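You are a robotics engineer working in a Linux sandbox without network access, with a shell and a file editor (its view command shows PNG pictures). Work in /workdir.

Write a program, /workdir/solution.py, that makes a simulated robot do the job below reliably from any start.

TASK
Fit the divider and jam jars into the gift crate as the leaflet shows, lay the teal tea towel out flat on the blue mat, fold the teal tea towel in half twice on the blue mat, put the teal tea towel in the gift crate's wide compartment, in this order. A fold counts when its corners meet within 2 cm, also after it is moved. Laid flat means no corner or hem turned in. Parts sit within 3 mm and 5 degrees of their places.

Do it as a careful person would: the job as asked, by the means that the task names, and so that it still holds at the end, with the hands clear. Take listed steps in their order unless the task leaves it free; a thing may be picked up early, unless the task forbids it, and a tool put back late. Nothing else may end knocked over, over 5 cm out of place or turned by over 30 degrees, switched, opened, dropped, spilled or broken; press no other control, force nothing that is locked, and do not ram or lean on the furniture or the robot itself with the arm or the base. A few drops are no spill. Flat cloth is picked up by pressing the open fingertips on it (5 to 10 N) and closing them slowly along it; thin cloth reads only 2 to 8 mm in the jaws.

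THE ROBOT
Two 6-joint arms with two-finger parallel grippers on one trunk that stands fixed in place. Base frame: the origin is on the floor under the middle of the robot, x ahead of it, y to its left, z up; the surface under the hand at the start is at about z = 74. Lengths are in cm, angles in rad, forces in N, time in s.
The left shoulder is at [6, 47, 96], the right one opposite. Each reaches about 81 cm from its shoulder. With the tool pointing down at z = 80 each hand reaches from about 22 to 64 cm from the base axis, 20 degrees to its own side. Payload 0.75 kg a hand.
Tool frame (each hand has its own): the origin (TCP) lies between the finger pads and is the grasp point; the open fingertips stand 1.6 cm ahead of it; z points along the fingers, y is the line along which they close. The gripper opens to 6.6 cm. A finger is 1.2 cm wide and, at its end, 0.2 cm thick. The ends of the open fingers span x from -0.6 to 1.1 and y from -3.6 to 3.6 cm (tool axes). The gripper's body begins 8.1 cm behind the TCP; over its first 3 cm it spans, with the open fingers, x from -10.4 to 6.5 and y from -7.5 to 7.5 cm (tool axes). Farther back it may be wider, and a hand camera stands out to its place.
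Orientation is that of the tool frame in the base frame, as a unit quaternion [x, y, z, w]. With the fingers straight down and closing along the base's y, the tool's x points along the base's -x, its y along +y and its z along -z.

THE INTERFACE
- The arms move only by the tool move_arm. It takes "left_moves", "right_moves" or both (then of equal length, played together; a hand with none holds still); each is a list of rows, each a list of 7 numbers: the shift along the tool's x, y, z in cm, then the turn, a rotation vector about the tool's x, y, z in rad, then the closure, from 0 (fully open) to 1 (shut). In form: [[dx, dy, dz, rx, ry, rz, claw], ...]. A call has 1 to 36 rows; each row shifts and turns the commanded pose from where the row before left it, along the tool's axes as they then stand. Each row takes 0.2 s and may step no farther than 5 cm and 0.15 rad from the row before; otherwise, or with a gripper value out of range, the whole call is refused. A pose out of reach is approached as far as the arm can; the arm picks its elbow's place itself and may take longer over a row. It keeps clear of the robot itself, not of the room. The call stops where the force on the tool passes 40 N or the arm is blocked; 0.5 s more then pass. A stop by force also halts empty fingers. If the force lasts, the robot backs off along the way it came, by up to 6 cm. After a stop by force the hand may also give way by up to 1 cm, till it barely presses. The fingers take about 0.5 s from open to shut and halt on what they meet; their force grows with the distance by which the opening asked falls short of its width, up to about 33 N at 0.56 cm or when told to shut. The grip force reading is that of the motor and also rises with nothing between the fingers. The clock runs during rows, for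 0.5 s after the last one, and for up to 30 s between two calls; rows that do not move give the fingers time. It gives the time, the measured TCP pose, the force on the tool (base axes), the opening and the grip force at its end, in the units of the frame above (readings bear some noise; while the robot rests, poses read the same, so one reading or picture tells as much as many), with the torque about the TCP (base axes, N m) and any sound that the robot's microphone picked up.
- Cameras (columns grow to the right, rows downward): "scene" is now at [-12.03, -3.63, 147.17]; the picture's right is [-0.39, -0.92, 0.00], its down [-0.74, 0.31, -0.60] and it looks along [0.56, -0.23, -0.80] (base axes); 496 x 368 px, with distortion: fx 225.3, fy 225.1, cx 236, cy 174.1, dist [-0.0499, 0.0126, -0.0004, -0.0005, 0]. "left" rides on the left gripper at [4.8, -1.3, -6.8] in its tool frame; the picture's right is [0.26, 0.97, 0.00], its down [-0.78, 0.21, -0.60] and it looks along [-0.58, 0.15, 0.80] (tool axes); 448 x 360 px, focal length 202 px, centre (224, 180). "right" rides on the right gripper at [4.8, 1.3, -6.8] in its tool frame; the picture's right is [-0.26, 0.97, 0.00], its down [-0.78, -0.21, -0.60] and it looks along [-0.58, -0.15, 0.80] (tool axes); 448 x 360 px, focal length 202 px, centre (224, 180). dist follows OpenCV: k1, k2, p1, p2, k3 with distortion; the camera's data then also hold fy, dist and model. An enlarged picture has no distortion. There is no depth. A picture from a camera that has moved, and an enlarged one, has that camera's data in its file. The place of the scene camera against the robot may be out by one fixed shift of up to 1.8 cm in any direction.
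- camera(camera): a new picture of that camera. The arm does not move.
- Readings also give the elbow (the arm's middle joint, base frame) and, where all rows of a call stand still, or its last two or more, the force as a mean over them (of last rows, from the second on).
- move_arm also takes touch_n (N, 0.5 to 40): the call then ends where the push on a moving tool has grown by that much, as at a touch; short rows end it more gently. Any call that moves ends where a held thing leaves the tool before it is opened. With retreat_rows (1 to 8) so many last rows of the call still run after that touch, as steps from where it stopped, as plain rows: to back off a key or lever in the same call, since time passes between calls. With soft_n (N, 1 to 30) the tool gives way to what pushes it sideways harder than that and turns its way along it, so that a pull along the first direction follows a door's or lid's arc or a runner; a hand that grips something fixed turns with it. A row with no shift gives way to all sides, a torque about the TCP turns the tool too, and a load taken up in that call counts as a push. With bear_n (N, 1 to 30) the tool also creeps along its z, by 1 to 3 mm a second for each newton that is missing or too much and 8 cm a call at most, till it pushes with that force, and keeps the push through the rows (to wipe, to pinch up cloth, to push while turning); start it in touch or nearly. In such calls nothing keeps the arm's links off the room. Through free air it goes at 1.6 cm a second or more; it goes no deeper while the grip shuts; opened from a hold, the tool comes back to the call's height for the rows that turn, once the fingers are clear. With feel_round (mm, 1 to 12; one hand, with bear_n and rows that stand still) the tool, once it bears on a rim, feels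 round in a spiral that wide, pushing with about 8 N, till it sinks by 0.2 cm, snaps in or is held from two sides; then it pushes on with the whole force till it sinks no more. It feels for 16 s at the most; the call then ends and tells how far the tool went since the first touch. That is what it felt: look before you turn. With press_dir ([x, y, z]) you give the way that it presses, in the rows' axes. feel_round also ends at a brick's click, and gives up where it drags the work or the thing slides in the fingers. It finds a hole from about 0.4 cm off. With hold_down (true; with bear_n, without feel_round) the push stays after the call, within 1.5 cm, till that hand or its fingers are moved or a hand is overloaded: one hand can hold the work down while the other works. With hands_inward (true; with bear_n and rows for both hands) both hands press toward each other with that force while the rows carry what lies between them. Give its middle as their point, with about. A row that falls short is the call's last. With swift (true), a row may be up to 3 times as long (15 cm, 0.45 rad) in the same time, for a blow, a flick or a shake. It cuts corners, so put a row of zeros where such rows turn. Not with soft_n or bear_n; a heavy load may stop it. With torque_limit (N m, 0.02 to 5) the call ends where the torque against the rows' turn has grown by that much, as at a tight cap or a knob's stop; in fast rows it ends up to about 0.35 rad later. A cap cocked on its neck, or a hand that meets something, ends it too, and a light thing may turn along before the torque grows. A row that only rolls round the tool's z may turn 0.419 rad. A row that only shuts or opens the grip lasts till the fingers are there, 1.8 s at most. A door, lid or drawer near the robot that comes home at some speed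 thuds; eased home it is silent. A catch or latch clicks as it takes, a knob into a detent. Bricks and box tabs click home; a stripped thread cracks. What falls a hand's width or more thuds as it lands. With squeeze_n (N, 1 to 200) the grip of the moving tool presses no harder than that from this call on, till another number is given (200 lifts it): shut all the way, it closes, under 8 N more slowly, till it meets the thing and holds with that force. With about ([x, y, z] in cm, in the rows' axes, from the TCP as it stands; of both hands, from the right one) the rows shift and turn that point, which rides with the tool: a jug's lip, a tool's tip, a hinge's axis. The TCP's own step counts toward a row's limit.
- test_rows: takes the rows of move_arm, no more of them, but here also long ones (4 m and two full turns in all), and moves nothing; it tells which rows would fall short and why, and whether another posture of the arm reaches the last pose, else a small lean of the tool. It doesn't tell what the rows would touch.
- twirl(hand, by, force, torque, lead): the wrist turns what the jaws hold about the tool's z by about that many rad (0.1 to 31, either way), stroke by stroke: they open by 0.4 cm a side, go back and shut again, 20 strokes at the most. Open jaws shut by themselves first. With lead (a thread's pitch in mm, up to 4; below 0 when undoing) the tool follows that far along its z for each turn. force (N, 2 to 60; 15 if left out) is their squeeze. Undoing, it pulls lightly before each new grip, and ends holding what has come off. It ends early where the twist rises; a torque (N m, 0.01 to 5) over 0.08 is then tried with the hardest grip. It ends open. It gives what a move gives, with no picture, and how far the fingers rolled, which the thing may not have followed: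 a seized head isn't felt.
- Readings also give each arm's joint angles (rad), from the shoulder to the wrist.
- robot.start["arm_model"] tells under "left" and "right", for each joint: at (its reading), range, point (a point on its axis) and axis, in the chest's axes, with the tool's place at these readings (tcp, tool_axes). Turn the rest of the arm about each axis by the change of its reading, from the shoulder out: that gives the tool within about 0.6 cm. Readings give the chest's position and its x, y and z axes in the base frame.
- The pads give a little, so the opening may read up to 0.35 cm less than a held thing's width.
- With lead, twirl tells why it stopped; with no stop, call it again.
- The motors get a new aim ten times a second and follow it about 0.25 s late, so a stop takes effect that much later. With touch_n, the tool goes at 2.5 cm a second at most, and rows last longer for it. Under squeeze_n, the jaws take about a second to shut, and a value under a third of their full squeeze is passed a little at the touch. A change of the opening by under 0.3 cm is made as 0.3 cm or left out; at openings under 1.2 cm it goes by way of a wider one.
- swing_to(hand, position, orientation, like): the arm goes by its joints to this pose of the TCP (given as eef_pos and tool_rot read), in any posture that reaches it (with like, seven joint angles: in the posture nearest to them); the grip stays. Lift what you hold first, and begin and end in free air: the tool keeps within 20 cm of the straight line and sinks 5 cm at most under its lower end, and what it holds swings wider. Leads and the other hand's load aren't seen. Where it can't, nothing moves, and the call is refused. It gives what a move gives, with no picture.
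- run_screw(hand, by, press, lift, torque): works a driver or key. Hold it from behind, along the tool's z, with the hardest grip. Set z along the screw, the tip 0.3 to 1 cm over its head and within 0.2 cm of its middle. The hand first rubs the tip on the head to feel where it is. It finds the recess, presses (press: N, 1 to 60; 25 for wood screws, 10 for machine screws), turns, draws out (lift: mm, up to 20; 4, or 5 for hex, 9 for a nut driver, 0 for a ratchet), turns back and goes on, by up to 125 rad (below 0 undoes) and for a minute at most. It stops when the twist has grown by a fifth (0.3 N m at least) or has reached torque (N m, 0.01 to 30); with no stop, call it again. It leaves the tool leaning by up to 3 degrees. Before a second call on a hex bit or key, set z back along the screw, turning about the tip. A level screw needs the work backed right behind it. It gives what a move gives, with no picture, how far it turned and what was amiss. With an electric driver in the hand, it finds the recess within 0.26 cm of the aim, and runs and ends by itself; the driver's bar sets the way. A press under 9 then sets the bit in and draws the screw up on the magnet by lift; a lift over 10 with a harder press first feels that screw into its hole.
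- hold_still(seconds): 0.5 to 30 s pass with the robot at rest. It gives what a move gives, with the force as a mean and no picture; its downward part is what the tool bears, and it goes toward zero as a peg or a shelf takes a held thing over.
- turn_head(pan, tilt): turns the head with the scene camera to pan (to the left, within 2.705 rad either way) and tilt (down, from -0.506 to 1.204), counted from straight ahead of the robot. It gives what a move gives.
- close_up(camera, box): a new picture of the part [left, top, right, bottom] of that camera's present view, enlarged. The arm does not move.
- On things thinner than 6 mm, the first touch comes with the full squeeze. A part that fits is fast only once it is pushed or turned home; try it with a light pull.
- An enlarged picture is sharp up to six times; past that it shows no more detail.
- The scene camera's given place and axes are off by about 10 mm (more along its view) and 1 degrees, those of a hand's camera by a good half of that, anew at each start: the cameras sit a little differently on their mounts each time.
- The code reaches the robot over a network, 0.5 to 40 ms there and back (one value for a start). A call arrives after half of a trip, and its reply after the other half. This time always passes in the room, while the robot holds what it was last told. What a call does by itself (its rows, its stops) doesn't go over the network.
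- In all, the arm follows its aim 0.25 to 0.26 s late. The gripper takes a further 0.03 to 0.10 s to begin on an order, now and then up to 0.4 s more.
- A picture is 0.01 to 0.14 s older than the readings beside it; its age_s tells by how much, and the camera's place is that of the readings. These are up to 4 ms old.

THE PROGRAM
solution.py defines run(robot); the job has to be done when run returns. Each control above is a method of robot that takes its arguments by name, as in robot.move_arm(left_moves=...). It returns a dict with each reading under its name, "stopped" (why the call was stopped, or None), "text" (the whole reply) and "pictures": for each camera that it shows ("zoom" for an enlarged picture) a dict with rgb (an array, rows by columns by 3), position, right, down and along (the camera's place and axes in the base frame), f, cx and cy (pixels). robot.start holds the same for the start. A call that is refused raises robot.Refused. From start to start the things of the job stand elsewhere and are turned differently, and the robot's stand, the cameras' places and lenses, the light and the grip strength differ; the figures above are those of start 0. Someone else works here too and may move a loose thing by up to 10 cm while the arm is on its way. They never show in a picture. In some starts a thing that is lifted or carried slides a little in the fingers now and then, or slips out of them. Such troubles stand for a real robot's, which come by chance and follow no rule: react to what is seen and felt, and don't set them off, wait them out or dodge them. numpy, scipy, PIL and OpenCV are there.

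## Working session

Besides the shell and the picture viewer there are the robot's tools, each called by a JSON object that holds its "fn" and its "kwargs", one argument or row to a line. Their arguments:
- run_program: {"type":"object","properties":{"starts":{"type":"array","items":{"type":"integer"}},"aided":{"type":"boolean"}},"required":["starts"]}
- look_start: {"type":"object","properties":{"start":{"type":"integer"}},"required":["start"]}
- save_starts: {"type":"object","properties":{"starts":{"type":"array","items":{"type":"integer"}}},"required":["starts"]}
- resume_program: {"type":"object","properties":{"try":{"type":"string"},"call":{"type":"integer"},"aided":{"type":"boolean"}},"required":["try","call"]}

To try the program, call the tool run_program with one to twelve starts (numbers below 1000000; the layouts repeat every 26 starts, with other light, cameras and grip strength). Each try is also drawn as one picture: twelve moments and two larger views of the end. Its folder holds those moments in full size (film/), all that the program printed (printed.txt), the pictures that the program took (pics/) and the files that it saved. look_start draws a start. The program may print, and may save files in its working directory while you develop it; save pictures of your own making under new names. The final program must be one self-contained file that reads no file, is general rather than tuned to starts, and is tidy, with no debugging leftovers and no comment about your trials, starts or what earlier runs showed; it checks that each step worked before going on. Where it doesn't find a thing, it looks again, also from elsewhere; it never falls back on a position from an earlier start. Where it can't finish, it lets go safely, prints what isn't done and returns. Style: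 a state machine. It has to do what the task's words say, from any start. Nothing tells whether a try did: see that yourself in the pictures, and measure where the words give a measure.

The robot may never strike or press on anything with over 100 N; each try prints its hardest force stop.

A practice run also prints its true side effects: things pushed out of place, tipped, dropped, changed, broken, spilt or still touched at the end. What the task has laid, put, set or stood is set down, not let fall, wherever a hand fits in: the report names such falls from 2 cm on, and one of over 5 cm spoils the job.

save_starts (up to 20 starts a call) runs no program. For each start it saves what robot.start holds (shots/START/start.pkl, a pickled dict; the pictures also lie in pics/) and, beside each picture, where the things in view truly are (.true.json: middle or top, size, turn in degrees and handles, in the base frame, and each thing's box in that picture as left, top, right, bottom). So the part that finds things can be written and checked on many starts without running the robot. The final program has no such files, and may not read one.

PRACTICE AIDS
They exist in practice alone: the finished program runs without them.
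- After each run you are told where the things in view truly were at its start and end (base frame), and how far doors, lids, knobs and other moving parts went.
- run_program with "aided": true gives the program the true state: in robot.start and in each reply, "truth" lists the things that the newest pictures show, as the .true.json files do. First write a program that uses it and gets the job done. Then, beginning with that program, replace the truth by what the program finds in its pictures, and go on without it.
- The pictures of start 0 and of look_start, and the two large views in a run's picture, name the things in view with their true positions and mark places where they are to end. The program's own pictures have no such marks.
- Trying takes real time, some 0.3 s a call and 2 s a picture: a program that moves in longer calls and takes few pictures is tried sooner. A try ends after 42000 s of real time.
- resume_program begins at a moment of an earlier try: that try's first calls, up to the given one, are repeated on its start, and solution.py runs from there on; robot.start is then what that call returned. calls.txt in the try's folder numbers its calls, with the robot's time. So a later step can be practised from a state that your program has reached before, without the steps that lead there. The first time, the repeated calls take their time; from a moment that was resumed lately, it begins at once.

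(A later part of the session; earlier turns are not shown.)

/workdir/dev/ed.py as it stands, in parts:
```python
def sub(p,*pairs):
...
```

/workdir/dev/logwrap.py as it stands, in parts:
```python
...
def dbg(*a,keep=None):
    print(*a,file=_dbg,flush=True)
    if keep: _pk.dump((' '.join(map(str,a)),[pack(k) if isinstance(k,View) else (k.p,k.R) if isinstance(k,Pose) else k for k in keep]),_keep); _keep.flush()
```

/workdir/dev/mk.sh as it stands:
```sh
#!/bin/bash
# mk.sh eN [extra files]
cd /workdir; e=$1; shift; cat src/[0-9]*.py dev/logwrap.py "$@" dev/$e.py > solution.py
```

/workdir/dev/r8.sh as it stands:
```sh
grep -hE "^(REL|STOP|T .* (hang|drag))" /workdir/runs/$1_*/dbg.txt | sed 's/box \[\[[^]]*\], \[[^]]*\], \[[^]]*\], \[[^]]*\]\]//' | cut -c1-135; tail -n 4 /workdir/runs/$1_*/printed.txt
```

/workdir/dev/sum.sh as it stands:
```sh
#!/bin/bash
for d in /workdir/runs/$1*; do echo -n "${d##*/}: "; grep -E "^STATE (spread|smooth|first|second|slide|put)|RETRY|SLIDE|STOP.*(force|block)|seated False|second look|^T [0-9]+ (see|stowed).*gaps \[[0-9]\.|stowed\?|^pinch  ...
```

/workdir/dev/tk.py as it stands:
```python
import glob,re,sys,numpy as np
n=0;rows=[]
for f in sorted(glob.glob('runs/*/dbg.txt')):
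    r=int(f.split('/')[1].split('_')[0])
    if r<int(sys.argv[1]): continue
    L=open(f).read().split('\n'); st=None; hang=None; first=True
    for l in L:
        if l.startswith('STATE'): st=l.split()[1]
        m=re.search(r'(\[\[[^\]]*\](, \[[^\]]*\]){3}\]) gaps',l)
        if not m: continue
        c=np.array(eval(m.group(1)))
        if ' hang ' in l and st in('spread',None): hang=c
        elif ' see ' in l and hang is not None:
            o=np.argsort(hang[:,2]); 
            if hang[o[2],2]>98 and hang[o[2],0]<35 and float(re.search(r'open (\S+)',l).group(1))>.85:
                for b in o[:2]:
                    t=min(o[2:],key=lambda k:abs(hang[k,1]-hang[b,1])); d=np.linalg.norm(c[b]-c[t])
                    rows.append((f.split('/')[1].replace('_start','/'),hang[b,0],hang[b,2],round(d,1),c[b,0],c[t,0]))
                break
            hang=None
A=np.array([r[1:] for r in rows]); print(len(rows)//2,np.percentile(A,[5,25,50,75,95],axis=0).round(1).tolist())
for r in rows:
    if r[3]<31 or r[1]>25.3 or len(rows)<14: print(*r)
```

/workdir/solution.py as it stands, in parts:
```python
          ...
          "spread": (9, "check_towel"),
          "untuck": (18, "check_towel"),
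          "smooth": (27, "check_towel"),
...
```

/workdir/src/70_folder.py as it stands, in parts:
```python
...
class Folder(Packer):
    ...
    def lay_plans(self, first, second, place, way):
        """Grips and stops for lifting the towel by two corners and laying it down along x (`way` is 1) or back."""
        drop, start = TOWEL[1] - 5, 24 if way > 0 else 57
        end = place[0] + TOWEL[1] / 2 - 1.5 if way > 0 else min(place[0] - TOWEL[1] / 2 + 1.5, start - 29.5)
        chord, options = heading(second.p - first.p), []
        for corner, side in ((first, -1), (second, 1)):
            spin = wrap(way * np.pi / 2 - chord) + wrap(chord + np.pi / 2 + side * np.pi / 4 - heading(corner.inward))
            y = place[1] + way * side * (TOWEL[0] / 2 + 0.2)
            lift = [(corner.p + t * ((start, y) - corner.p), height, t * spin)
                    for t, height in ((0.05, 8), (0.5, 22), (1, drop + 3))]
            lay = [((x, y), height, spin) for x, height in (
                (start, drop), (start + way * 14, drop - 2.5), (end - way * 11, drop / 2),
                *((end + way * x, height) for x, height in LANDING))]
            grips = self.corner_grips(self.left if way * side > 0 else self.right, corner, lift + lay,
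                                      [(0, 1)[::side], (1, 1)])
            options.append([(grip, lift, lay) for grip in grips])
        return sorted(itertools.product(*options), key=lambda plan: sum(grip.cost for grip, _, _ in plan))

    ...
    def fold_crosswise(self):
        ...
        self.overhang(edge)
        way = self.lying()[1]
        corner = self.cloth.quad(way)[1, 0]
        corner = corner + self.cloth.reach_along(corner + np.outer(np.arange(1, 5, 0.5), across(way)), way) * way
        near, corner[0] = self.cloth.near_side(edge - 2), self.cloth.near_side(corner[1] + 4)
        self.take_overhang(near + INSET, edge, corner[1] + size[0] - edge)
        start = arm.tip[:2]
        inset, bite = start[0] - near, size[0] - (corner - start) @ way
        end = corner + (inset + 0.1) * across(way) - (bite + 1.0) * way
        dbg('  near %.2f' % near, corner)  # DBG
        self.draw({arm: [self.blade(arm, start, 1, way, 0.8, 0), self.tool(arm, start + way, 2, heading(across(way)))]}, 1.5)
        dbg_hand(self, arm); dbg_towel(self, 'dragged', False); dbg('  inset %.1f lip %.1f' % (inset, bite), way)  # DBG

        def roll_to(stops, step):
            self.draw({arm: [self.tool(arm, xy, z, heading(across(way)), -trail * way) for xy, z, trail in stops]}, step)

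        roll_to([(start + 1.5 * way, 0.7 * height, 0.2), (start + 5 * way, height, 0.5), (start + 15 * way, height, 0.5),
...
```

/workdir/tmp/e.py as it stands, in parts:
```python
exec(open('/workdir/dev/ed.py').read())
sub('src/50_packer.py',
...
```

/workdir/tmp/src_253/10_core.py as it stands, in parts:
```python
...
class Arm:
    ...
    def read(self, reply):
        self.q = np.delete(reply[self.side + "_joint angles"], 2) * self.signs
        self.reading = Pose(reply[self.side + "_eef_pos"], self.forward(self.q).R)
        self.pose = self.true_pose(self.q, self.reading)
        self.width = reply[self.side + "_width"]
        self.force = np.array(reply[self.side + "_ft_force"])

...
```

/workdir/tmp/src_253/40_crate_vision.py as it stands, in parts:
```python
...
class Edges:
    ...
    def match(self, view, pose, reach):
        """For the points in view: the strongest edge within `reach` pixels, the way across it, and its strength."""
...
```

```bash
cd /workdir; bash dev/mk.sh hy dev/tw.py; sed -i 's/24 if way > 0 else 57/28.5 if way > 0 else 57/' solution.py; cat > tmp/run <<'E'
253_start69 214 233 g.until='first_fold'
E
cat dev/hy.py | cut -c1-250; sed -i 's/"untuck": (18/"untuck": (0/' solution.py
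```

```text
def run(robot):
    import glob,os,sys; sys.path.insert(0,'/workdir/dev'); from util import readlog
    A=open('/workdir/tmp/run').readline().split(); path='/workdir/runs/'+A[0]
    class Hy:
        def __init__(s):
            s.L=readlog(path); s.n=int(A[1]); s.start=robot.start; s.Refused=robot.Refused
            fs=[f for f in sorted(glob.glob(path+'/pics/*.png'),key=lambda f:int(os.path.basename(f).split('_')[0])) if not os.path.basename(f).startswith('000')]
            ns=[n for n,l in enumerate(s.L) if n and l[2].get('pictures')]; s.files=dict(zip(ns,fs[len(fs)-len(ns):]))
        def __getattr__(s,name):
            def f(**k):
                s.n+=1
                if s.n>int(A[2]): return getattr(robot,name)(**k)
                assert s.L[s.n][0]==name,(s.n,name)
                r=dict(s.L[s.n][2])
                if r.get('pictures'): r['pictures']={c:dict(p,rgb=cv2.imread(s.files[s.n])[:,:,::-1].copy()) for c,p in r['pictures'].items()}
                return r
            return f
    g,g.first_state=last(Hy(),Job); g.visits=dict.fromkeys(STATES,0)
    g.once='once' in A; [exec(a,globals(),dict(g=g)) for a in A if '=' in a]; g.work()
```

{"fn": "resume_program", "kwargs": {
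  "try": "259_start69",
  "call": 233,
  "aided": true
}}

```text
start 69: the program ran to its end; ended at 344 s after 16 calls; force stops 0; side effects: none; picture: runs/262_start69/film.png
truly, at the start (base frame, cm): crate divider middle [43.0, -48.0, 77.0], turned -90.0 degrees; strawberry jam jar middle [47.5, -59.8, 78.0], turned -90.0 degrees; quince jam jar middle [51.8, -53.3, 78.0], turned -90.0 degrees; gooseberry jam jar middle [38.5, -59.8, 78.0], turned -90.0 degrees; rhubarb jam jar middle [34.2, -53.3, 78.0], turned -90.0 degrees; blackberry jam jar middle [43.0, -53.3, 78.0], turned -90.0 degrees; teal tea towel middle [42.7, 16.1, 75.4], its own corners [[50.3, -0.6, 74.1], [63.0, 10.9, 74.1], [23.4, 18.5, 74.1], [29.5, 7.2, 74.1]], 37% lying open; blue mat top [45.0, -7.0, 74.0], turned -90.0 degrees; gift crate's wide compartment top [43.0, -54.1, 74.6], turned -90.0 degrees; gift crate middle [43.0, -50.5, 76.1], turned -90.0 degrees
truly, at the end (base frame, cm): crate divider middle [42.7, -42.7, 77.0], turned -90.0 degrees; strawberry jam jar middle [32.3, -39.2, 78.0], turned -88.0 degrees; quince jam jar middle [37.5, -39.1, 78.0], turned -90.0 degrees; gooseberry jam jar middle [42.8, -39.1, 78.0], turned -90.0 degrees; rhubarb jam jar middle [48.0, -39.1, 78.0], turned -90.0 degrees; blackberry jam jar middle [53.5, -39.0, 78.0], turned -89.0 degrees; teal tea towel middle [45.9, -5.9, 74.1], its own corners [[62.9, 16.6, 74.1], [30.4, 17.4, 74.1], [28.8, -27.6, 74.1], [62.0, -28.7, 74.2]], 99% lying open; blue mat top [45.0, -7.0, 74.0], turned -90.0 degrees; gift crate's wide compartment top [42.9, -53.8, 74.6], turned -90.0 degrees; gift crate middle [42.9, -50.2, 76.1], turned -90.0 degrees
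```

```bash
cd /workdir; bash dev/r8.sh 262; grep -E "edges|laid" runs/262_*/dbg.txt | cut -c1-200
```

```text
T 19 hang w 0.2 0.23 top 106.4 open 0.2  [[24.2, 17.2, 103.2], [27.2, 16.4, 77.4], [21.1, -26.8, 76.6], [25.6, -24.0, 103.3]] gaps []
  edges [ 6.6 16.4] [42.4 35.5] 9.0
T 21 laid w 0.2 0.23 top 77.7 open 0.87 [[56.7, 17.2, 74.1], [30.4, 18.4, 74.1], [28.5, -26.8, 74.1], [58.2, -25.2, 74.1]] gaps []
  edges [32.9 32.3] [45.3 44.8] 0.7
```

```bash
cd /workdir; python3 - <<'E'
exec(open('/workdir/dev/ed.py').read())
sub('src/70_folder.py',("24 if way > 0 else 57","np.clip(place[0] - way * 19, 25, 57)"),
("(start, drop), (start + way * 14, drop - 2.5),","(start, drop), (end - way * 20, drop - 2.5),"),
('''and laying it down along x (`way` is 1) or back."""''','''and laying it down along x (`way` is 1) or back.
        Its lower hem is dragged a little first, so that no corner gets tucked under."""'''))
E
cat dev/f4.py; python3 dev/f4.py 253 | cut -c1-200; python3 dev/f4.py 249 | cut -c1-200
```

```text
import glob,re,sys,numpy as np
np.set_printoptions(precision=1,suppress=True,linewidth=200,sign='+',floatmode='fixed')
for pat in sys.argv[1:]:
  for d in sorted(glob.glob('/workdir/runs/'+pat+'*')):
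    txt=open(d+'/dbg.txt').read()
    if ' dragged ' not in txt: continue
    i=txt.rfind('STATE second_fold',0,txt.rindex(' dragged ')); j=txt.rfind('\nT ',0,i); S={}; last=None
    for l in txt[max(j,0):].split('STATE put_away')[0].split('\n'):
        m=re.match(r'T \d+ (\w+) .*(\[\[[^\[\]]*\](, \[[^\[\]]*\]){3}\]) gaps',l)
        if m: k=m.group(1); S[k if k!='see' or 'dragged' in S else 'pre']=np.array(eval(m.group(2)))
    t=int(S['see'][1,2]<S['see'][0,2]); # index of the strip's top ply (inner after the fold)
    t=1 if S.get('pre') is None else int(S['pre'][1,2]>S['pre'][0,2])
    o=lambda k:(S[k][1-t]-S[k][t]) if k in S else ''
    b=S['see'][2:].mean(0); m=re.findall(r'inset ([\d.]+) lip ([\d.]+)',txt)
    print(d.split('/')[-1].replace('_start','/').ljust(7),'pre',o('pre')[:2],'held',o('held'),'drag',o('dragged'),'END outer',(S['see'][1-t]-b)[:2],'inner',(S['see'][t]-b)[:2],'bottom moved',(b-S['rolled'][2:].mean(0))[:2],*m[-1:] )
253/64  pre [+0.0 +0.1] held [+0.0 +0.0 -0.5] drag [+0.1 +0.3 -0.1] END outer [-0.4 -1.0] inner [-0.3 -1.5] bottom moved [+0.3 -2.2] ('6.0', '1.6')
253/65  pre [+0.1 +0.4] held [+0.1 +0.2 -0.2] drag [+0.1 +0.1 +0.0] END outer [+0.2 -0.8] inner [-0.1 -0.8] bottom moved [+0.5 -3.9] ('6.0', '1.6')
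253/66  pre [+0.1 +0.3] held [+0.1 +0.1 -0.2] drag [+0.1 +0.1 +0.0] END outer [-0.3 +0.5] inner [-0.2 +0.2] bottom moved [+0.1 -3.3] ('5.9', '1.7')
253/67  pre [+0.0 +0.2] held [+0.0 +0.0 -0.3] drag [+0.0 +0.5 -0.1] END outer [+0.1 -0.8] inner [-0.1 -0.8] bottom moved [+0.6 -4.2] ('6.1', '1.6')
253/68  pre [+0.2 -0.1] held [+0.2 -0.2 -0.6] drag [+0.2 +0.0 -0.2] END outer [+0.5 -0.1] inner [+0.5 -0.5] bottom moved [+0.1 -5.6] ('6.1', '1.5')
253/70  pre [+0.0 +0.2] held [+0.1 +0.0 -0.4] drag [+0.2 +0.2 +0.0] END outer [-0.4 -0.7] inner [-0.4 -1.3] bottom moved [-0.2 -0.5] ('6.0', '1.4')
253/71  pre [+0.0 +0.0] held [+0.0 +0.1 -0.4] drag [-0.1 +0.2 +0.1] END outer [-0.4 +0.6] inner [-0.2 +0.4] bottom moved [+0.4 -3.0] ('6.0', '1.7')
253/72  pre [+0.0 -0.1] held [-0.1 +0.0 -0.3] drag [+0.0 +0.4 -0.3] END outer [-0.3 +0.0] inner [-0.2 -0.4] bottom moved [-0.1 -3.0] ('5.8', '1.8')
253/73  pre [+0.4 +0.2] held [+0.5 +0.2 -0.2] drag [+0.5 +0.1 +0.1] END outer [-0.1 -0.1] inner [-0.5 -0.5] bottom moved [ -0.1 -11.3] ('6.1', '1.2')
253/74  pre [+0.0 +0.1] held [+0.1 +0.0 -0.2] drag [+0.1 +0.1 -0.2] END outer [+0.1 -0.6] inner [-0.2 -1.2] bottom moved [-0.1 -1.0] ('6.0', '1.7')
253/75  pre [+0.0 -0.1] held [+0.0 -0.1 -0.5] drag [+0.4 +1.3 -0.7] END outer [+0.0 -0.3] inner [+0.2 -0.8] bottom moved [+0.1 -3.5] ('6.0', '1.8')
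249/52  pre [+0.0 +0.1] held [+0.0 -0.1 -0.2] drag [+0.0 +0.3 -0.2] END outer [-0.2 -0.1] inner [-0.1 -0.5] bottom moved [+0.0 -3.0] ('6.0', '2.0')
249/53  pre [+0.0 -0.1] held [+0.0 -0.1 -0.2] drag [-0.1 +0.1 -0.2] END outer [-0.1 -0.2] inner [-0.1 -0.7] bottom moved [+0.3 -3.5] ('6.1', '1.9')
249/54  pre [+0.3 +0.3] held [+0.2 +0.3 -0.1] drag [+0.3 +0.5 -0.1] END outer [-0.2 +1.0] inner [-0.6 +1.1] bottom moved [ +0.0 -11.4] ('6.0', '1.8')
249/56  pre [+0.1 +0.1] held [+0.0 -0.1 -0.2] drag [+0.2 +0.1 +0.0] END outer [+0.1 -0.4] inner [+0.1 -0.7] bottom moved [+0.2 -4.1] ('6.1', '1.9')
249/57  pre [-0.1 +0.0] held [+0.0 -0.2 -0.6] drag [+0.2 +0.6 -0.4] END outer [+0.2 -0.3] inner [+0.1 -0.7] bottom moved [+0.1 -3.2] ('5.9', '2.2')
249/58  pre [+0.0 -0.3] held [+0.1 -0.3 -0.3] drag [+0.2 +0.5 -0.5] END outer [+0.1 -0.2] inner [-0.2 -0.5] bottom moved [+0.2 -3.2] ('6.1', '2.0')
249/59  pre [+0.1 +0.0] held [+0.1 -0.1 -0.4] drag [+0.1 +0.2 -0.2] END outer [-0.6 +0.6] inner [-0.5 -0.1] bottom moved [ +0.1 -11.4] ('6.0', '1.9')
249/60  pre [-0.1 +0.0] held [-0.1 +0.0 -0.2] drag [+0.0 +0.1 -0.1] END outer [-0.1 -0.4] inner [-0.2 -0.9] bottom moved [+0.1 -3.1] ('6.2', '1.9')
249/61  pre [-0.3 -0.2] held [-0.2 +0.6 +1.1] drag [-0.1 -0.8 +0.6] END outer [-0.8 -0.3] inner [-0.5 -0.3] bottom moved [+0.0 -3.6] ('6.0', '2.0')
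249/63  pre [+0.1 +0.1] held [+0.2 +0.0 -0.1] drag [+0.3 +0.5 -0.1] END outer [+0.1 -0.4] inner [-0.1 -0.4] bottom moved [+0.3 -3.4] ('6.1', '1.9')
```

```bash
cd /workdir; cat > dev/f5.py <<'E'
import glob,re,sys,numpy as np
R=[]
for pat in sys.argv[1:]:
  for d in sorted(glob.glob('/workdir/runs/'+pat+'*')):
    txt=open(d+'/dbg.txt').read()
    if ' stowed ' not in txt or ' dragged ' not in txt: continue
    S={}
    for l in txt.split('\n'):
        m=re.match(r'T \d+ (\w+) .*(\[\[[^\[\]]*\](, \[[^\[\]]*\]){3}\]) gaps',l)
        if m: S[m.group(1)]=np.array(eval(m.group(2)))
    top=np.argsort(-S['over'][:,1]); c=S['see']; mx=lambda c:np.linalg.norm(c[:,None]-c,axis=-1).max()
    R.append((c[top[:2],1].mean()-c[top[2:],1].mean(),mx(c),mx(S['stowed']),d.split('/')[-1].replace('_start','/')))
print('; '.join('%+.1f %.1f>%.1f %s'%r for r in sorted(R)))
E
python3 dev/f5.py 238 249 253
```

```text
-1.3 1.6>1.9 253/64; -1.2 1.5>1.8 253/74; -1.0 1.5>1.9 238/44; -1.0 1.6>1.6 253/70; -0.8 0.9>1.4 253/67; -0.8 1.1>1.4 253/65; -0.8 1.3>1.2 238/46; -0.7 4.4>4.0 238/42; -0.7 0.8>1.0 238/45; -0.7 1.1>1.5 249/60; -0.6 1.0>1.4 253/75; -0.5 0.8>1.2 249/57; -0.5 0.9>1.0 249/56; -0.5 0.9>1.1 238/40; -0.4 0.8>1.3 249/53; -0.4 0.9>0.6 238/39; -0.4 1.5>1.5 238/51; -0.4 0.6>0.8 249/63; -0.4 0.8>1.0 249/58; -0.3 1.4>1.0 249/61; -0.3 0.8>0.9 253/68; -0.2 0.6>0.8 249/52; -0.2 0.7>0.7 253/73; -0.2 0.6>0.6 253/72; -0.2 0.6>1.3 238/49; -0.1 3.8>4.0 238/50; +0.0 1.2>1.1 238/43; +0.2 1.1>0.8 249/59; +0.2 1.2>0.6 238/33; +0.4 0.8>0.6 253/66; +0.5 0.8>0.8 253/71; +1.0 1.4>1.6 249/54
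```

```bash
cd /workdir; sed -i 's/(bite + 1.0) \* way/(bite + 1.3) * way/' src/70_folder.py; grep -c "bite + 1.3" src/70_folder.py; bash dev/mk.sh full dev/tw.py
```

```text
1
```

{"fn": "run_program", "kwargs": {
  "starts": [76,77,78,79,80,81,82,83,84,85,86,87],
  "aided": true
}}

```text
start 76: the program ran to its end; ended at 687 s after 443 calls; force stops 0; side effects: none; picture: runs/263_start76/film.png
truly, at the start (base frame, cm): crate divider middle [42.5, -45.4, 77.0], turned 170.0 degrees; strawberry jam jar middle [30.1, -47.9, 78.0], turned 170.0 degrees; quince jam jar middle [35.7, -53.2, 78.0], turned 170.0 degrees; gooseberry jam jar middle [31.6, -39.0, 78.0], turned 170.0 degrees; rhubarb jam jar middle [38.7, -35.9, 78.0], turned 170.0 degrees; blackberry jam jar middle [37.2, -44.5, 78.0], turned 170.0 degrees; teal tea towel middle [44.4, 20.1, 75.5], its own corners [[58.6, 8.6, 74.1], [65.0, 24.5, 74.1], [26.1, 13.7, 74.1], [36.8, 6.8, 74.1]], 37% lying open; blue mat top [45.0, -7.0, 74.0], turned -90.0 degrees; gift crate middle [40.0, -45.0, 76.1], turned 170.0 degrees
truly, at the end (base frame, cm): crate divider middle [48.0, -46.4, 77.0], turned 170.0 degrees; strawberry jam jar middle [53.4, -36.6, 78.0], turned 176.0 degrees; quince jam jar middle [52.2, -41.9, 78.0], turned 171.0 degrees; gooseberry jam jar middle [51.4, -47.2, 78.0], turned 170.0 degrees; rhubarb jam jar middle [50.5, -52.5, 78.0], turned 170.0 degrees; blackberry jam jar middle [49.6, -57.6, 78.0], turned 170.0 degrees; teal tea towel middle [37.2, -45.1, 75.0], its own corners [[28.0, -55.4, 74.9], [27.9, -55.6, 74.7], [28.2, -53.8, 74.8], [27.9, -53.4, 74.7]], 26% lying open; blue mat top [45.0, -7.0, 74.0], turned -90.0 degrees; gift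 crate's wide compartment top [36.9, -44.6, 74.6], turned 170.0 degrees; gift crate middle [40.5, -45.2, 76.1], turned 170.0 degrees
place_jars: a part slipped out of the fingers
place_jars: a part slipped out of the fingers
put_away: the towel is not in the fingers
put_away: the towel is not in the fingers
Done.

start 77: the program ran to its end; ended at 529 s after 348 calls; force stops 0; side effects: none; picture: runs/263_start77/film.png
truly, at the start (base frame, cm): crate divider middle [42.4, -44.3, 77.0], turned -66.0 degrees; strawberry jam jar middle [51.3, -53.2, 78.0], turned -66.0 degrees; quince jam jar middle [52.6, -45.5, 78.0], turned -66.0 degrees; gooseberry jam jar middle [43.1, -56.9, 78.0], turned -66.0 degrees; rhubarb jam jar middle [36.5, -52.8, 78.0], turned -66.0 degrees; blackberry jam jar middle [44.6, -49.2, 78.0], turned -66.0 degrees; teal tea towel middle [43.6, 19.4, 75.5], its own corners [[57.0, 7.0, 74.1], [64.3, 22.5, 74.1], [24.9, 14.0, 74.1], [35.2, 6.5, 74.1]], 37% lying open; blue mat top [45.0, -7.0, 74.0], turned -90.0 degrees; gift crate's wide compartment top [44.9, -49.8, 74.6], turned -66.0 degrees; gift crate middle [43.4, -46.6, 76.1], turned -66.0 degrees
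truly, at the end (base frame, cm): crate divider middle [40.3, -39.6, 77.0], turned -66.0 degrees; strawberry jam jar middle [29.1, -40.8, 78.0], turned -63.0 degrees; quince jam jar middle [34.0, -38.6, 78.0], turned -66.0 degrees; gooseberry jam jar middle [38.9, -36.4, 78.0], turned -66.0 degrees; rhubarb jam jar middle [43.5, -34.1, 78.0], turned -61.0 degrees; blackberry jam jar middle [48.5, -31.9, 78.0], turned -66.0 degrees; teal tea towel middle [44.5, -49.5, 75.1], its own corners [[31.0, -48.6, 75.2], [31.1, -48.5, 75.0], [31.5, -48.3, 74.9], [31.3, -48.0, 74.7]], 26% lying open; blue mat top [45.0, -7.0, 74.0], turned -90.0 degrees; gift crate's wide compartment top [44.8, -49.7, 74.6], turned -66.0 degrees; gift crate middle [43.3, -46.5, 76.1], turned -66.0 degrees
Done.

start 78: the program ran to its end; ended at 500 s after 336 calls; force stops 0; side effects: none; picture: runs/263_start78/film.png
truly, at the start (base frame, cm): crate divider middle [51.5, -46.5, 77.0], turned 170.0 degrees; strawberry jam jar middle [39.1, -49.0, 78.0], turned 170.0 degrees; quince jam jar middle [44.8, -54.3, 78.0], turned 170.0 degrees; gooseberry jam jar middle [40.6, -40.1, 78.0], turned 170.0 degrees; rhubarb jam jar middle [47.7, -37.0, 78.0], turned 170.0 degrees; blackberry jam jar middle [46.2, -45.6, 78.0], turned 170.0 degrees; teal tea towel middle [45.3, 19.8, 75.5], its own corners [[56.1, 5.2, 74.1], [66.2, 19.0, 74.1], [25.9, 18.1, 74.1], [34.6, 8.8, 74.1]], 37% lying open; blue mat top [45.0, -7.0, 74.0], turned -90.0 degrees; gift crate's wide compartment top [45.5, -45.5, 74.6], turned 170.0 degrees; gift crate middle [49.0, -46.1, 76.1], turned 170.0 degrees
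truly, at the end (base frame, cm): crate divider middle [56.9, -47.5, 77.0], turned 170.0 degrees; strawberry jam jar middle [62.1, -37.7, 78.0], turned 170.0 degrees; quince jam jar middle [61.3, -43.0, 78.0], turned 170.0 degrees; gooseberry jam jar middle [60.4, -48.3, 78.0], turned 170.0 degrees; rhubarb jam jar middle [59.4, -53.3, 78.0], turned 170.0 degrees; blackberry jam jar middle [58.5, -58.5, 78.0], turned 170.0 degrees; teal tea towel middle [46.0, -45.2, 74.9], its own corners [[37.2, -54.9, 75.1], [37.1, -55.0, 74.9], [37.3, -55.2, 74.8], [36.8, -55.0, 74.7]], 26% lying open; blue mat top [45.0, -7.0, 74.0], turned -90.0 degrees; gift crate's wide compartment top [45.8, -45.7, 74.6], turned 170.0 degrees; gift crate middle [49.3, -46.3, 76.1], turned 170.0 degrees
Done.

start 79: the program ran to its end; ended at 663 s after 435 calls; force stops 0; side effects: none; picture: runs/263_start79/film.png
truly, at the start (base frame, cm): crate divider middle [37.8, -46.5, 77.0], turned -14.0 degrees; strawberry jam jar middle [50.3, -44.9, 78.0], turned -14.0 degrees; quince jam jar middle [45.0, -39.2, 78.0], turned -14.0 degrees; gooseberry jam jar middle [48.2, -53.7, 78.0], turned -14.0 degrees; rhubarb jam jar middle [40.8, -56.3, 78.0], turned -14.0 degrees; blackberry jam jar middle [42.9, -47.8, 78.0], turned -14.0 degrees; teal tea towel middle [44.0, 20.8, 75.5], its own corners [[54.7, 6.0, 74.1], [65.0, 19.7, 74.1], [24.6, 19.6, 74.1], [32.3, 9.9, 74.1]], 37% lying open; blue mat top [45.0, -7.0, 74.0], turned -90.0 degrees; gift crate's wide compartment top [43.7, -47.9, 74.6], turned -14.0 degrees; gift crate middle [40.2, -47.1, 76.1], turned -14.0 degrees
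truly, at the end (base frame, cm): crate divider middle [32.8, -45.2, 77.0], turned -14.0 degrees; strawberry jam jar middle [26.7, -54.7, 78.0], turned -13.0 degrees; quince jam jar middle [28.0, -49.6, 78.0], turned -14.0 degrees; gooseberry jam jar middle [29.3, -44.4, 78.0], turned -15.0 degrees; rhubarb jam jar middle [30.5, -39.2, 78.0], turned -14.0 degrees; blackberry jam jar middle [31.9, -34.1, 78.0], turned -14.0 degrees; teal tea towel middle [42.8, -48.6, 75.1], its own corners [[34.3, -58.6, 75.3], [34.1, -58.5, 75.0], [34.1, -58.7, 74.8], [33.9, -58.0, 74.7]], 26% lying open; blue mat top [45.0, -7.0, 74.0], turned -90.0 degrees; gift crate's wide compartment top [43.5, -47.8, 74.6], turned -14.0 degrees; gift crate middle [40.1, -47.0, 76.1], turned -14.0 degrees
place_jars: the green jar does not go into its pocket
put_away: the towel is not in the fingers
Done.

start 80: the program ran to its end; ended at 755 s after 499 calls; force stops 0; side effects: none; picture: runs/263_start80/film.png
truly, at the start (base frame, cm): crate divider middle [50.6, -40.5, 77.0], turned -5.0 degrees; strawberry jam jar middle [62.7, -37.0, 78.0], turned -5.0 degrees; quince jam jar middle [56.6, -32.2, 78.0], turned -5.0 degrees; gooseberry jam jar middle [62.0, -45.9, 78.0], turned -5.0 degrees; rhubarb jam jar middle [55.2, -49.7, 78.0], turned -5.0 degrees; blackberry jam jar middle [55.9, -40.9, 78.0], turned -5.0 degrees; teal tea towel middle [47.5, 28.4, 75.5], its own corners [[52.0, 10.7, 74.1], [66.6, 19.8, 74.1], [28.9, 34.3, 74.1], [33.5, 22.2, 74.1]], 37% lying open; blue mat top [45.0, 3.0, 74.0], turned -90.0 degrees; gift crate's wide compartment top [56.7, -41.0, 74.6], turned -5.0 degrees; gift crate middle [53.1, -40.7, 76.1], turned -5.0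 degrees
truly, at the end (base frame, cm): crate divider middle [45.3, -40.1, 77.0], turned -5.0 degrees; strawberry jam jar middle [40.7, -50.4, 78.0], turned -5.0 degrees; quince jam jar middle [41.4, -45.0, 78.0], turned -4.0 degrees; gooseberry jam jar middle [41.7, -39.8, 78.0], turned -5.0 degrees; rhubarb jam jar middle [42.2, -34.4, 78.0], turned -3.0 degrees; blackberry jam jar middle [42.5, -29.3, 78.0], turned -5.0 degrees; teal tea towel middle [55.9, -41.3, 75.4], its own corners [[48.8, -52.0, 75.1], [48.6, -52.3, 75.0], [48.9, -52.4, 74.9], [48.9, -51.8, 74.7]], 23% lying open; blue mat top [45.0, 3.0, 74.0], turned -90.0 degrees; gift crate's wide compartment top [56.4, -41.0, 74.6], turned -5.0 degrees; gift crate middle [52.8, -40.7, 76.1], turned -5.0 degrees
place_jars: the pink jar does not go into its pocket
place_jars: the red jar does not go into its pocket
Done.

start 81: the program ran to its end; ended at 733 s after 491 calls; force stops 0; side effects: none; picture: runs/263_start81/film.png
truly, at the start (base frame, cm): crate divider middle [41.2, -50.1, 77.0], turned 91.0 degrees; strawberry jam jar middle [36.6, -38.4, 78.0], turned 91.0 degrees; quince jam jar middle [32.4, -44.9, 78.0], turned 91.0 degrees; gooseberry jam jar middle [45.6, -38.2, 78.0], turned 91.0 degrees; rhubarb jam jar middle [50.0, -44.7, 78.0], turned 91.0 degrees; blackberry jam jar middle [41.2, -44.8, 78.0], turned 91.0 degrees; teal tea towel middle [44.6, 17.2, 75.5], its own corners [[54.7, 1.9, 74.1], [65.5, 15.2, 74.1], [25.1, 16.7, 74.1], [33.4, 6.8, 74.1]], 37% lying open; blue mat top [45.0, -7.0, 74.0], turned -90.0 degrees; gift crate's wide compartment top [41.1, -44.0, 74.6], turned 91.0 degrees; gift crate middle [41.2, -47.6, 76.1],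 turned 91.0 degrees
truly, at the end (base frame, cm): crate divider middle [41.3, -55.4, 77.0], turned 91.0 degrees; strawberry jam jar middle [52.1, -59.0, 78.0], turned 91.0 degrees; quince jam jar middle [46.8, -58.9, 78.0], turned 91.0 degrees; gooseberry jam jar middle [41.5, -59.0, 78.0], turned 96.0 degrees; rhubarb jam jar middle [36.2, -59.1, 78.0], turned 91.0 degrees; blackberry jam jar middle [30.9, -59.2, 78.0], turned 91.0 degrees; teal tea towel middle [41.6, -44.6, 75.1], its own corners [[53.6, -51.2, 74.8], [53.5, -51.6, 74.7], [51.6, -52.5, 74.8], [51.4, -52.8, 74.7]], 26% lying open; blue mat top [45.0, -7.0, 74.0], turned -90.0 degrees; gift crate's wide compartment top [41.2, -44.3, 74.6], turned 91.0 degrees; gift crate middle [41.2, -47.9, 76.1], turned 91.0 degrees
place_jars: the red jar does not go into its pocket
put_away: the towel is not in the fingers
put_away: the towel is not in the fingers
put_away: the towel is not in the fingers
Done.

start 82: the program ran to its end; ended at 566 s after 379 calls; force stops 0; side effects: none; picture: runs/263_start82/film.png
truly, at the start (base frame, cm): crate divider middle [43.0, -48.0, 77.0], turned -90.0 degrees; strawberry jam jar middle [47.5, -59.8, 78.0], turned -90.0 degrees; quince jam jar middle [51.8, -53.3, 78.0], turned -90.0 degrees; gooseberry jam jar middle [38.5, -59.8, 78.0], turned -90.0 degrees; rhubarb jam jar middle [34.2, -53.3, 78.0], turned -90.0 degrees; blackberry jam jar middle [43.0, -53.3, 78.0], turned -90.0 degrees; teal tea towel middle [46.3, 22.7, 75.5], its own corners [[56.2, 7.4, 74.1], [67.2, 20.7, 74.1], [26.8, 22.4, 74.1], [35.0, 12.3, 74.1]], 37% lying open; blue mat top [45.0, -7.0, 74.0], turned -90.0 degrees; gift crate's wide compartment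 top [43.0, -54.1, 74.6], turned -90.0 degrees; gift crate middle [43.0, -50.5, 76.1], turned -90.0 degrees
truly, at the end (base frame, cm): crate divider middle [42.8, -42.5, 77.0], turned -90.0 degrees; strawberry jam jar middle [32.4, -38.9, 78.0], turned -90.0 degrees; quince jam jar middle [37.6, -38.8, 78.0], turned -86.0 degrees; gooseberry jam jar middle [42.9, -38.9, 78.0], turned -88.0 degrees; rhubarb jam jar middle [48.2, -38.8, 78.0], turned -89.0 degrees; blackberry jam jar middle [53.5, -38.8, 78.0], turned -90.0 degrees; teal tea towel middle [43.5, -53.4, 75.0], its own corners [[32.4, -46.5, 75.1], [31.7, -46.4, 74.9], [32.7, -46.1, 74.9], [32.6, -46.0, 74.7]], 26% lying open; blue mat top [45.0, -7.0, 74.0], turned -90.0 degrees; gift crate's wide compartment top [42.9, -53.6, 74.6], turned -90.0 degrees; gift crate middle [42.9, -50.0, 76.1], turned -90.0 degrees
place_jars: a part slipped out of the fingers
Done.

start 83: the program ran to its end; ended at 534 s after 355 calls; force stops 0; side effects: none; picture: runs/263_start83/film.png
truly, at the start (base frame, cm): crate divider middle [48.3, -49.6, 77.0], turned -99.0 degrees; strawberry jam jar middle [50.9, -62.0, 78.0], turned -99.0 degrees; quince jam jar middle [56.1, -56.3, 78.0], turned -99.0 degrees; gooseberry jam jar middle [42.0, -60.6, 78.0], turned -99.0 degrees; rhubarb jam jar middle [38.8, -53.5, 78.0], turned -99.0 degrees; blackberry jam jar middle [47.5, -54.9, 78.0], turned -99.0 degrees; teal tea towel middle [44.6, 22.6, 75.5], its own corners [[52.3, 6.1, 74.1], [65.0, 17.6, 74.1], [25.3, 25.0, 74.1], [32.0, 13.9, 74.1]], 37% lying open; blue mat top [45.0, -7.0, 74.0], turned -90.0 degrees; gift crate's wide compartment top [47.3, -55.6, 74.6], turned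 -99.0 degrees; gift crate middle [47.9, -52.1, 76.1], turned -99.0 degrees
truly, at the end (base frame, cm): crate divider middle [48.9, -44.4, 77.0], turned -99.0 degrees; strawberry jam jar middle [39.0, -39.1, 78.0], turned -99.0 degrees; quince jam jar middle [44.3, -39.9, 78.0], turned -98.0 degrees; gooseberry jam jar middle [49.6, -40.7, 78.0], turned -98.0 degrees; rhubarb jam jar middle [54.7, -41.6, 78.0], turned -99.0 degrees; blackberry jam jar middle [60.1, -42.4, 78.0], turned -99.0 degrees; teal tea towel middle [48.0, -55.5, 75.0], its own corners [[38.8, -46.8, 75.2], [38.1, -46.7, 75.0], [37.6, -46.9, 74.9], [38.1, -46.1, 74.7]], 26% lying open; blue mat top [45.0, -7.0, 74.0], turned -90.0 degrees; gift crate's wide compartment top [47.3, -55.4, 74.6], turned -99.0 degrees; gift crate middle [47.8, -51.8, 76.1], turned -99.0 degrees
Done.

start 84: the program ran to its end; ended at 652 s after 434 calls; force stops 0; side effects: none; picture: runs/263_start84/film.png
truly, at the start (base frame, cm): crate divider middle [43.1, -50.1, 77.0], turned 58.0 degrees; strawberry jam jar middle [45.6, -37.7, 78.0], turned 58.0 degrees; quince jam jar middle [38.5, -40.9, 78.0], turned 58.0 degrees; gooseberry jam jar middle [53.2, -42.6, 78.0], turned 58.0 degrees; rhubarb jam jar middle [53.3, -50.4, 78.0], turned 58.0 degrees; blackberry jam jar middle [45.9, -45.6, 78.0], turned 58.0 degrees; teal tea towel middle [46.9, 21.2, 75.5], its own corners [[56.6, 5.7, 74.1], [67.7, 18.8, 74.1], [27.4, 21.1, 74.1], [35.4, 11.0, 74.1]], 37% lying open; blue mat top [45.0, -7.0, 74.0], turned -90.0 degrees; gift crate's wide compartment top [46.3, -45.0, 74.6], turned 58.0 degrees; gift crate middle [44.4, -48.0, 76.1], turned 58.0 degrees
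truly, at the end (base frame, cm): crate divider middle [40.4, -54.8, 77.0], turned 58.0 degrees; strawberry jam jar middle [47.5, -63.4, 78.0], turned 58.0 degrees; quince jam jar middle [43.0, -60.6, 78.0], turned 58.0 degrees; gooseberry jam jar middle [38.4, -57.9, 78.0], turned 58.0 degrees; rhubarb jam jar middle [34.0, -55.0, 78.0], turned 58.0 degrees; blackberry jam jar middle [29.6, -52.1, 78.0], turned 61.0 degrees; teal tea towel middle [46.2, -45.5, 75.1], its own corners [[51.9, -57.9, 75.3], [52.0, -58.1, 74.7], [50.8, -57.1, 74.8], [50.5, -57.1, 74.7]], 26% lying open; blue mat top [45.0, -7.0, 74.0], turned -90.0 degrees; gift crate's wide compartment top [46.2, -45.3, 74.6], turned 58.0 degrees; gift crate middle [44.3, -48.4, 76.1], turned 58.0 degrees
place_jars: a part slipped out of the fingers
place_jars: the purple jar does not go into its pocket
Done.

start 85: the program ran to its end; ended at 537 s after 361 calls; force stops 0; side effects: none; picture: runs/263_start85/film.png
truly, at the start (base frame, cm): crate divider middle [53.8, -39.8, 77.0], turned -86.0 degrees; strawberry jam jar middle [59.1, -51.3, 78.0], turned -86.0 degrees; quince jam jar middle [63.0, -44.5, 78.0], turned -86.0 degrees; gooseberry jam jar middle [50.2, -51.9, 78.0], turned -86.0 degrees; rhubarb jam jar middle [45.4, -45.7, 78.0], turned -86.0 degrees; blackberry jam jar middle [54.2, -45.1, 78.0], turned -86.0 degrees; teal tea towel middle [40.3, 27.7, 75.4], its own corners [[51.6, 13.1, 74.1], [61.3, 27.3, 74.1], [20.9, 25.6, 74.1], [29.0, 16.1, 74.1]], 37% lying open; blue mat top [45.0, 3.0, 74.0], turned -90.0 degrees; gift crate's wide compartment top [54.2, -45.9, 74.6], turned -86.0 degrees
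truly, at the end (base frame, cm): crate divider middle [53.6, -34.3, 77.0], turned -86.0 degrees; strawberry jam jar middle [42.9, -31.3, 78.0], turned -86.0 degrees; quince jam jar middle [48.2, -31.0, 78.0], turned -86.0 degrees; gooseberry jam jar middle [53.5, -30.6, 78.0], turned -86.0 degrees; rhubarb jam jar middle [58.8, -30.3, 78.0], turned -87.0 degrees; blackberry jam jar middle [64.1, -30.0, 78.0], turned -86.0 degrees; teal tea towel middle [54.0, -45.4, 75.0], its own corners [[42.5, -39.1, 75.1], [42.3, -38.8, 74.9], [42.2, -39.6, 74.8], [42.5, -38.8, 74.7]], 26% lying open; blue mat top [45.0, 3.0, 74.0], turned -90.0 degrees; gift crate's wide compartment top [54.4, -45.4, 74.6], turned -86.0 degrees; gift crate middle [54.2, -41.8, 76.1], turned -86.0 degrees
Done.

start 86: the program ran to its end; ended at 645 s after 429 calls; force stops 0; side effects: none; picture: runs/263_start86/film.png
truly, at the start (base frame, cm): crate divider middle [49.7, -43.9, 77.0], turned -175.0 degrees; strawberry jam jar middle [38.3, -49.3, 78.0], turned -175.0 degrees; quince jam jar middle [45.1, -53.1, 78.0], turned -175.0 degrees; gooseberry jam jar middle [37.6, -40.4, 78.0], turned -175.0 degrees; rhubarb jam jar middle [43.7, -35.6, 78.0], turned -175.0 degrees; blackberry jam jar middle [44.4, -44.3, 78.0], turned -175.0 degrees; teal tea towel middle [45.0, 18.0, 75.5], its own corners [[56.9, 4.2, 74.1], [66.0, 18.7, 74.1], [25.8, 15.1, 74.1], [35.2, 6.3, 74.1]], 37% lying open; blue mat top [45.0, -7.0, 74.0], turned -90.0 degrees; gift crate's wide compartment top [43.6, -44.4, 74.6], turned -175.0 degrees; gift crate middle [47.2, -44.1, 76.1], turned -175.0 degrees
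truly, at the end (base frame, cm): crate divider middle [55.2, -43.6, 77.0], turned -176.0 degrees; strawberry jam jar middle [57.9, -32.9, 78.0], turned -176.0 degrees; quince jam jar middle [58.4, -38.2, 78.0], turned -176.0 degrees; gooseberry jam jar middle [58.7, -43.4, 78.0], turned -176.0 degrees; rhubarb jam jar middle [59.1, -48.6, 78.0], turned -175.0 degrees; blackberry jam jar middle [59.6, -54.0, 78.0], turned -174.0 degrees; teal tea towel middle [44.2, -44.6, 75.0], its own corners [[37.7, -56.2, 75.2], [37.5, -56.2, 75.0], [37.9, -56.3, 74.9], [37.2, -55.5, 74.7]], 26% lying open; blue mat top [45.0, -7.0, 74.0], turned -90.0 degrees; gift crate's wide compartment top [44.0, -44.5, 74.6], turned -176.0 degrees; gift crate middle [47.6, -44.3, 76.1], turned -176.0 degrees
place_jars: the yellow jar does not go into its pocket
put_away: the towel is not in the fingers
Done.

start 87: the program ran to its end; ended at 594 s after 408 calls; force stops 0; side effects: none; picture: runs/263_start87/film.png
truly, at the start (base frame, cm): crate divider middle [49.2, -46.9, 77.0], turned 24.0 degrees; strawberry jam jar middle [58.2, -38.0, 78.0], turned 24.0 degrees; quince jam jar middle [50.5, -36.7, 78.0], turned 24.0 degrees; gooseberry jam jar middle [61.8, -46.2, 78.0], turned 24.0 degrees; rhubarb jam jar middle [57.6, -52.8, 78.0], turned 24.0 degrees; blackberry jam jar middle [54.1, -44.8, 78.0], turned 24.0 degrees; teal tea towel middle [41.4, 19.9, 75.4], its own corners [[53.7, 6.3, 74.1], [62.3, 21.1, 74.1], [22.2, 16.3, 74.1], [31.5, 7.5, 74.1]], 37% lying open; blue mat top [45.0, -7.0, 74.0], turned -90.0 degrees; gift crate's wide compartment top [54.8, -44.5, 74.6], turned 24.0 degrees
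truly, at the end (base frame, cm): crate divider middle [44.4, -48.8, 77.0], turned 24.0 degrees; strawberry jam jar middle [45.3, -60.0, 78.0], turned 23.0 degrees; quince jam jar middle [43.1, -55.1, 78.0], turned 24.0 degrees; gooseberry jam jar middle [41.1, -50.3, 78.0], turned 23.0 degrees; rhubarb jam jar middle [38.9, -45.5, 78.0], turned 24.0 degrees; blackberry jam jar middle [36.8, -40.6, 78.0], turned 24.0 degrees; teal tea towel middle [54.6, -44.9, 75.0], its own corners [[52.3, -57.9, 75.1], [52.0, -58.0, 74.9], [51.9, -57.8, 74.8], [51.7, -57.7, 74.7]], 26% lying open; blue mat top [45.0, -7.0, 74.0], turned -90.0 degrees; gift crate's wide compartment top [54.5, -44.4, 74.6], turned 24.0 degrees; gift crate middle [51.3, -45.8, 76.1], turned 24.0 degrees
place_jars: the green jar does not go into its pocket
Done.
```

```bash
cd /workdir; bash dev/sum.sh 263 | cut -c1-500; python3 dev/f5.py 263; python3 dev/tk.py 263
```

```text
263_start76: RETRY place_jars a part slipped out of the fingers;RETRY place_jars a part slipped out of the fingers;spread 248;spread 259;first_fold 292;[0.2,0.5];second_fold 313;w0.23;[2.8,0.5,2.4,1.7,2.1,1.3];put_away 343;w0.35;RETRY put_away the towel is not in the fingers;[0.6,0.4,1.2,1.7,1.4,1.4];put_away 370;w0.35;RETRY put_away the towel is not in the fingers;[0.3,0.2,1.5,1.7,1.6,1.6];put_away 397;w0.35;stowed? 135 0.0 0.026;END [0.3,0.5,2.0,1.8,1.6,2.2]; jarF=0
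263_start77: spread 200;spread 211;first_fold 243;[0.3,0.5];second_fold 264;w0.21;[0.5,0.5,0.6,1.0,0.6,0.7];slide_back 292;[0.5,0.4,0.6,0.9,0.7,0.6];put_away 302;w0.42;stowed? 156 0.0 0.058;END [0.2,0.4,0.8,0.5,0.7,0.6]; jarF=1
263_start78: spread 186;spread 197;first_fold 230;[0.2,0.5];second_fold 250;w0.23;[0.4,0.5,1.1,0.3,0.7,0.6];slide_back 280;[0.5,0.4,1.1,0.4,0.8,0.6];put_away 290;w0.42;stowed? 170 0.0 0.029;END [0.2,0.5,0.6,0.3,0.4,0.4]; jarF=0
263_start79: RETRY place_jars the green jar does not go into its pocket;spread 260;spread 271;first_fold 304;[0.4,0.4];second_fold 324;w0.22;[0.2,0.3,1.0,0.6,0.8,0.8];slide_back 352;[0.2,0.3,1.0,0.7,0.8,0.9];put_away 362;w0.35;RETRY put_away the towel is not in the fingers;[0.2,0.7,1.0,0.2,0.4,0.9];put_away 389;w0.36;stowed? 177 0.0 0.031;END [0.4,0.7,0.9,0.3,0.5,0.6]; jarF=4
263_start80: RETRY place_jars the pink jar does not go into its pocket;RETRY place_jars the red jar does not go into its pocket;spread 327;spread 338;smooth 380;first_fold 393;[0.4,0.4];second_fold 413;w0.23;[0.5,0.4,0.5,0.4,0.4,0.7];slide_back 443;[0.5,0.3,0.5,0.3,0.4,0.6];put_away 453;w0.39;stowed? 154 0.0 0.051;END [0.4,0.6,0.5,0.3,0.5,0.7]; jarF=9
263_start81: RETRY place_jars the red jar does not go into its pocket;spread 270;spread 281;first_fold 314;[0.3,0.7];second_fold 334;w0.25;[0.2,0.7,2.2,1.9,1.9,2.2];put_away 364;w0.25;RETRY put_away the towel is not in the fingers;[0.3,0.6,2.5,2.1,2.1,2.4];put_away 391;w0.29;RETRY put_away the towel is not in the fingers;[0.2,0.7,2.5,2.1,2.1,2.5];put_away 418;w0.25;RETRY put_away the towel is not in the fingers;[0.4,0.5,2.6,2.1,2.3,2.3];put_away 445;w0.38;stowed? 170 0.0 0.037;END [0.4,0.4,2.7,2
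263_start82: RETRY place_jars a part slipped out of the fingers;spread 228;spread 239;first_fold 271;[0.2,0.4];second_fold 293;w0.25;[3.5,0.4,3.5,1.0,3.2,0.8];slide_back 323;[3.1,0.4,3.0,1.0,2.8,0.8];put_away 333;w0.46;stowed? 162 0.0 0.020;END [0.7,0.2,0.7,1.0,0.5,1.0]; jarF=1
263_start83: spread 204;spread 215;first_fold 248;[0.2,0.3];second_fold 269;w0.23;[0.8,0.3,1.6,0.6,1.4,0.8];slide_back 299;[0.9,0.3,1.7,0.6,1.5,0.9];put_away 309;w0.42;stowed? 167 0.0 0.021;END [0.7,1.0,1.1,0.5,1.2,0.7]; jarF=2
263_start84: RETRY place_jars a part slipped out of the fingers;RETRY place_jars the purple jar does not go into its pocket;spread 284;spread 295;first_fold 328;[0.2,0.3];second_fold 348;w0.26;[0.4,0.3,0.9,1.2,0.9,1.2];slide_back 378;[0.5,0.3,0.9,1.3,0.9,1.2];put_away 388;w0.41;stowed? 148 0.0 0.008;END [0.6,0.3,1.7,1.6,1.4,1.8]; jarF=4
263_start85: spread 199;spread 210;smooth 242;first_fold 255;[0.2,0.4];second_fold 275;w0.2;[0.4,0.4,0.9,0.6,0.7,0.7];slide_back 305;[0.4,0.3,0.9,0.6,0.7,0.7];put_away 315;w0.4;stowed? 168 0.0 0.016;END [0.4,0.9,0.5,0.8,0.7,0.3]; jarF=1
263_start86: RETRY place_jars the yellow jar does not go into its pocket;spread 253;spread 264;first_fold 297;[0.4,0.3];second_fold 318;w0.26;[0.2,0.2,0.5,0.5,0.4,0.5];slide_back 346;[0.3,0.2,0.6,0.5,0.5,0.5];put_away 356;w0.37;RETRY put_away the towel is not in the fingers;[0.2,0.5,0.5,0.5,0.5,0.4];put_away 383;w0.41;stowed? 174 0.0 0.027;END [0.3,1.1,1.0,0.4,0.4,0.8]; jarF=4
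263_start87: RETRY place_jars the green jar does not go into its pocket;spread 258;spread 269;first_fold 301;[0.2,0.3];second_fold 322;w0.31;[0.3,0.2,0.6,0.4,0.5,0.4];slide_back 352;[0.3,0.2,0.6,0.4,0.5,0.4];put_away 362;w0.52;stowed? 170 0.0 0.025;END [0.4,0.2,0.7,0.2,0.5,0.5]; jarF=5
-1.9 2.6>2.7 263/81; -1.6 1.7>2.2 263/76; -1.0 1.3>1.8 263/84; -0.5 0.9>0.8 263/77; -0.3 0.6>0.7 263/87; -0.1 0.6>0.7 263/80; -0.1 3.1>1.0 263/82; -0.0 0.5>1.1 263/86; +0.0 1.0>0.9 263/79; +0.1 0.9>0.9 263/85; +0.7 1.1>0.6 263/78; +1.1 1.7>1.2 263/83
12 [[18.9, 76.3, 33.2, 28.3, 61.6], [20.4, 76.7, 33.3, 28.4, 61.8], [20.8, 76.8, 33.3, 28.6, 62.0], [21.3, 77.0, 33.5, 29.0, 62.3], [21.7, 77.6, 33.5, 29.1, 62.5]]
```

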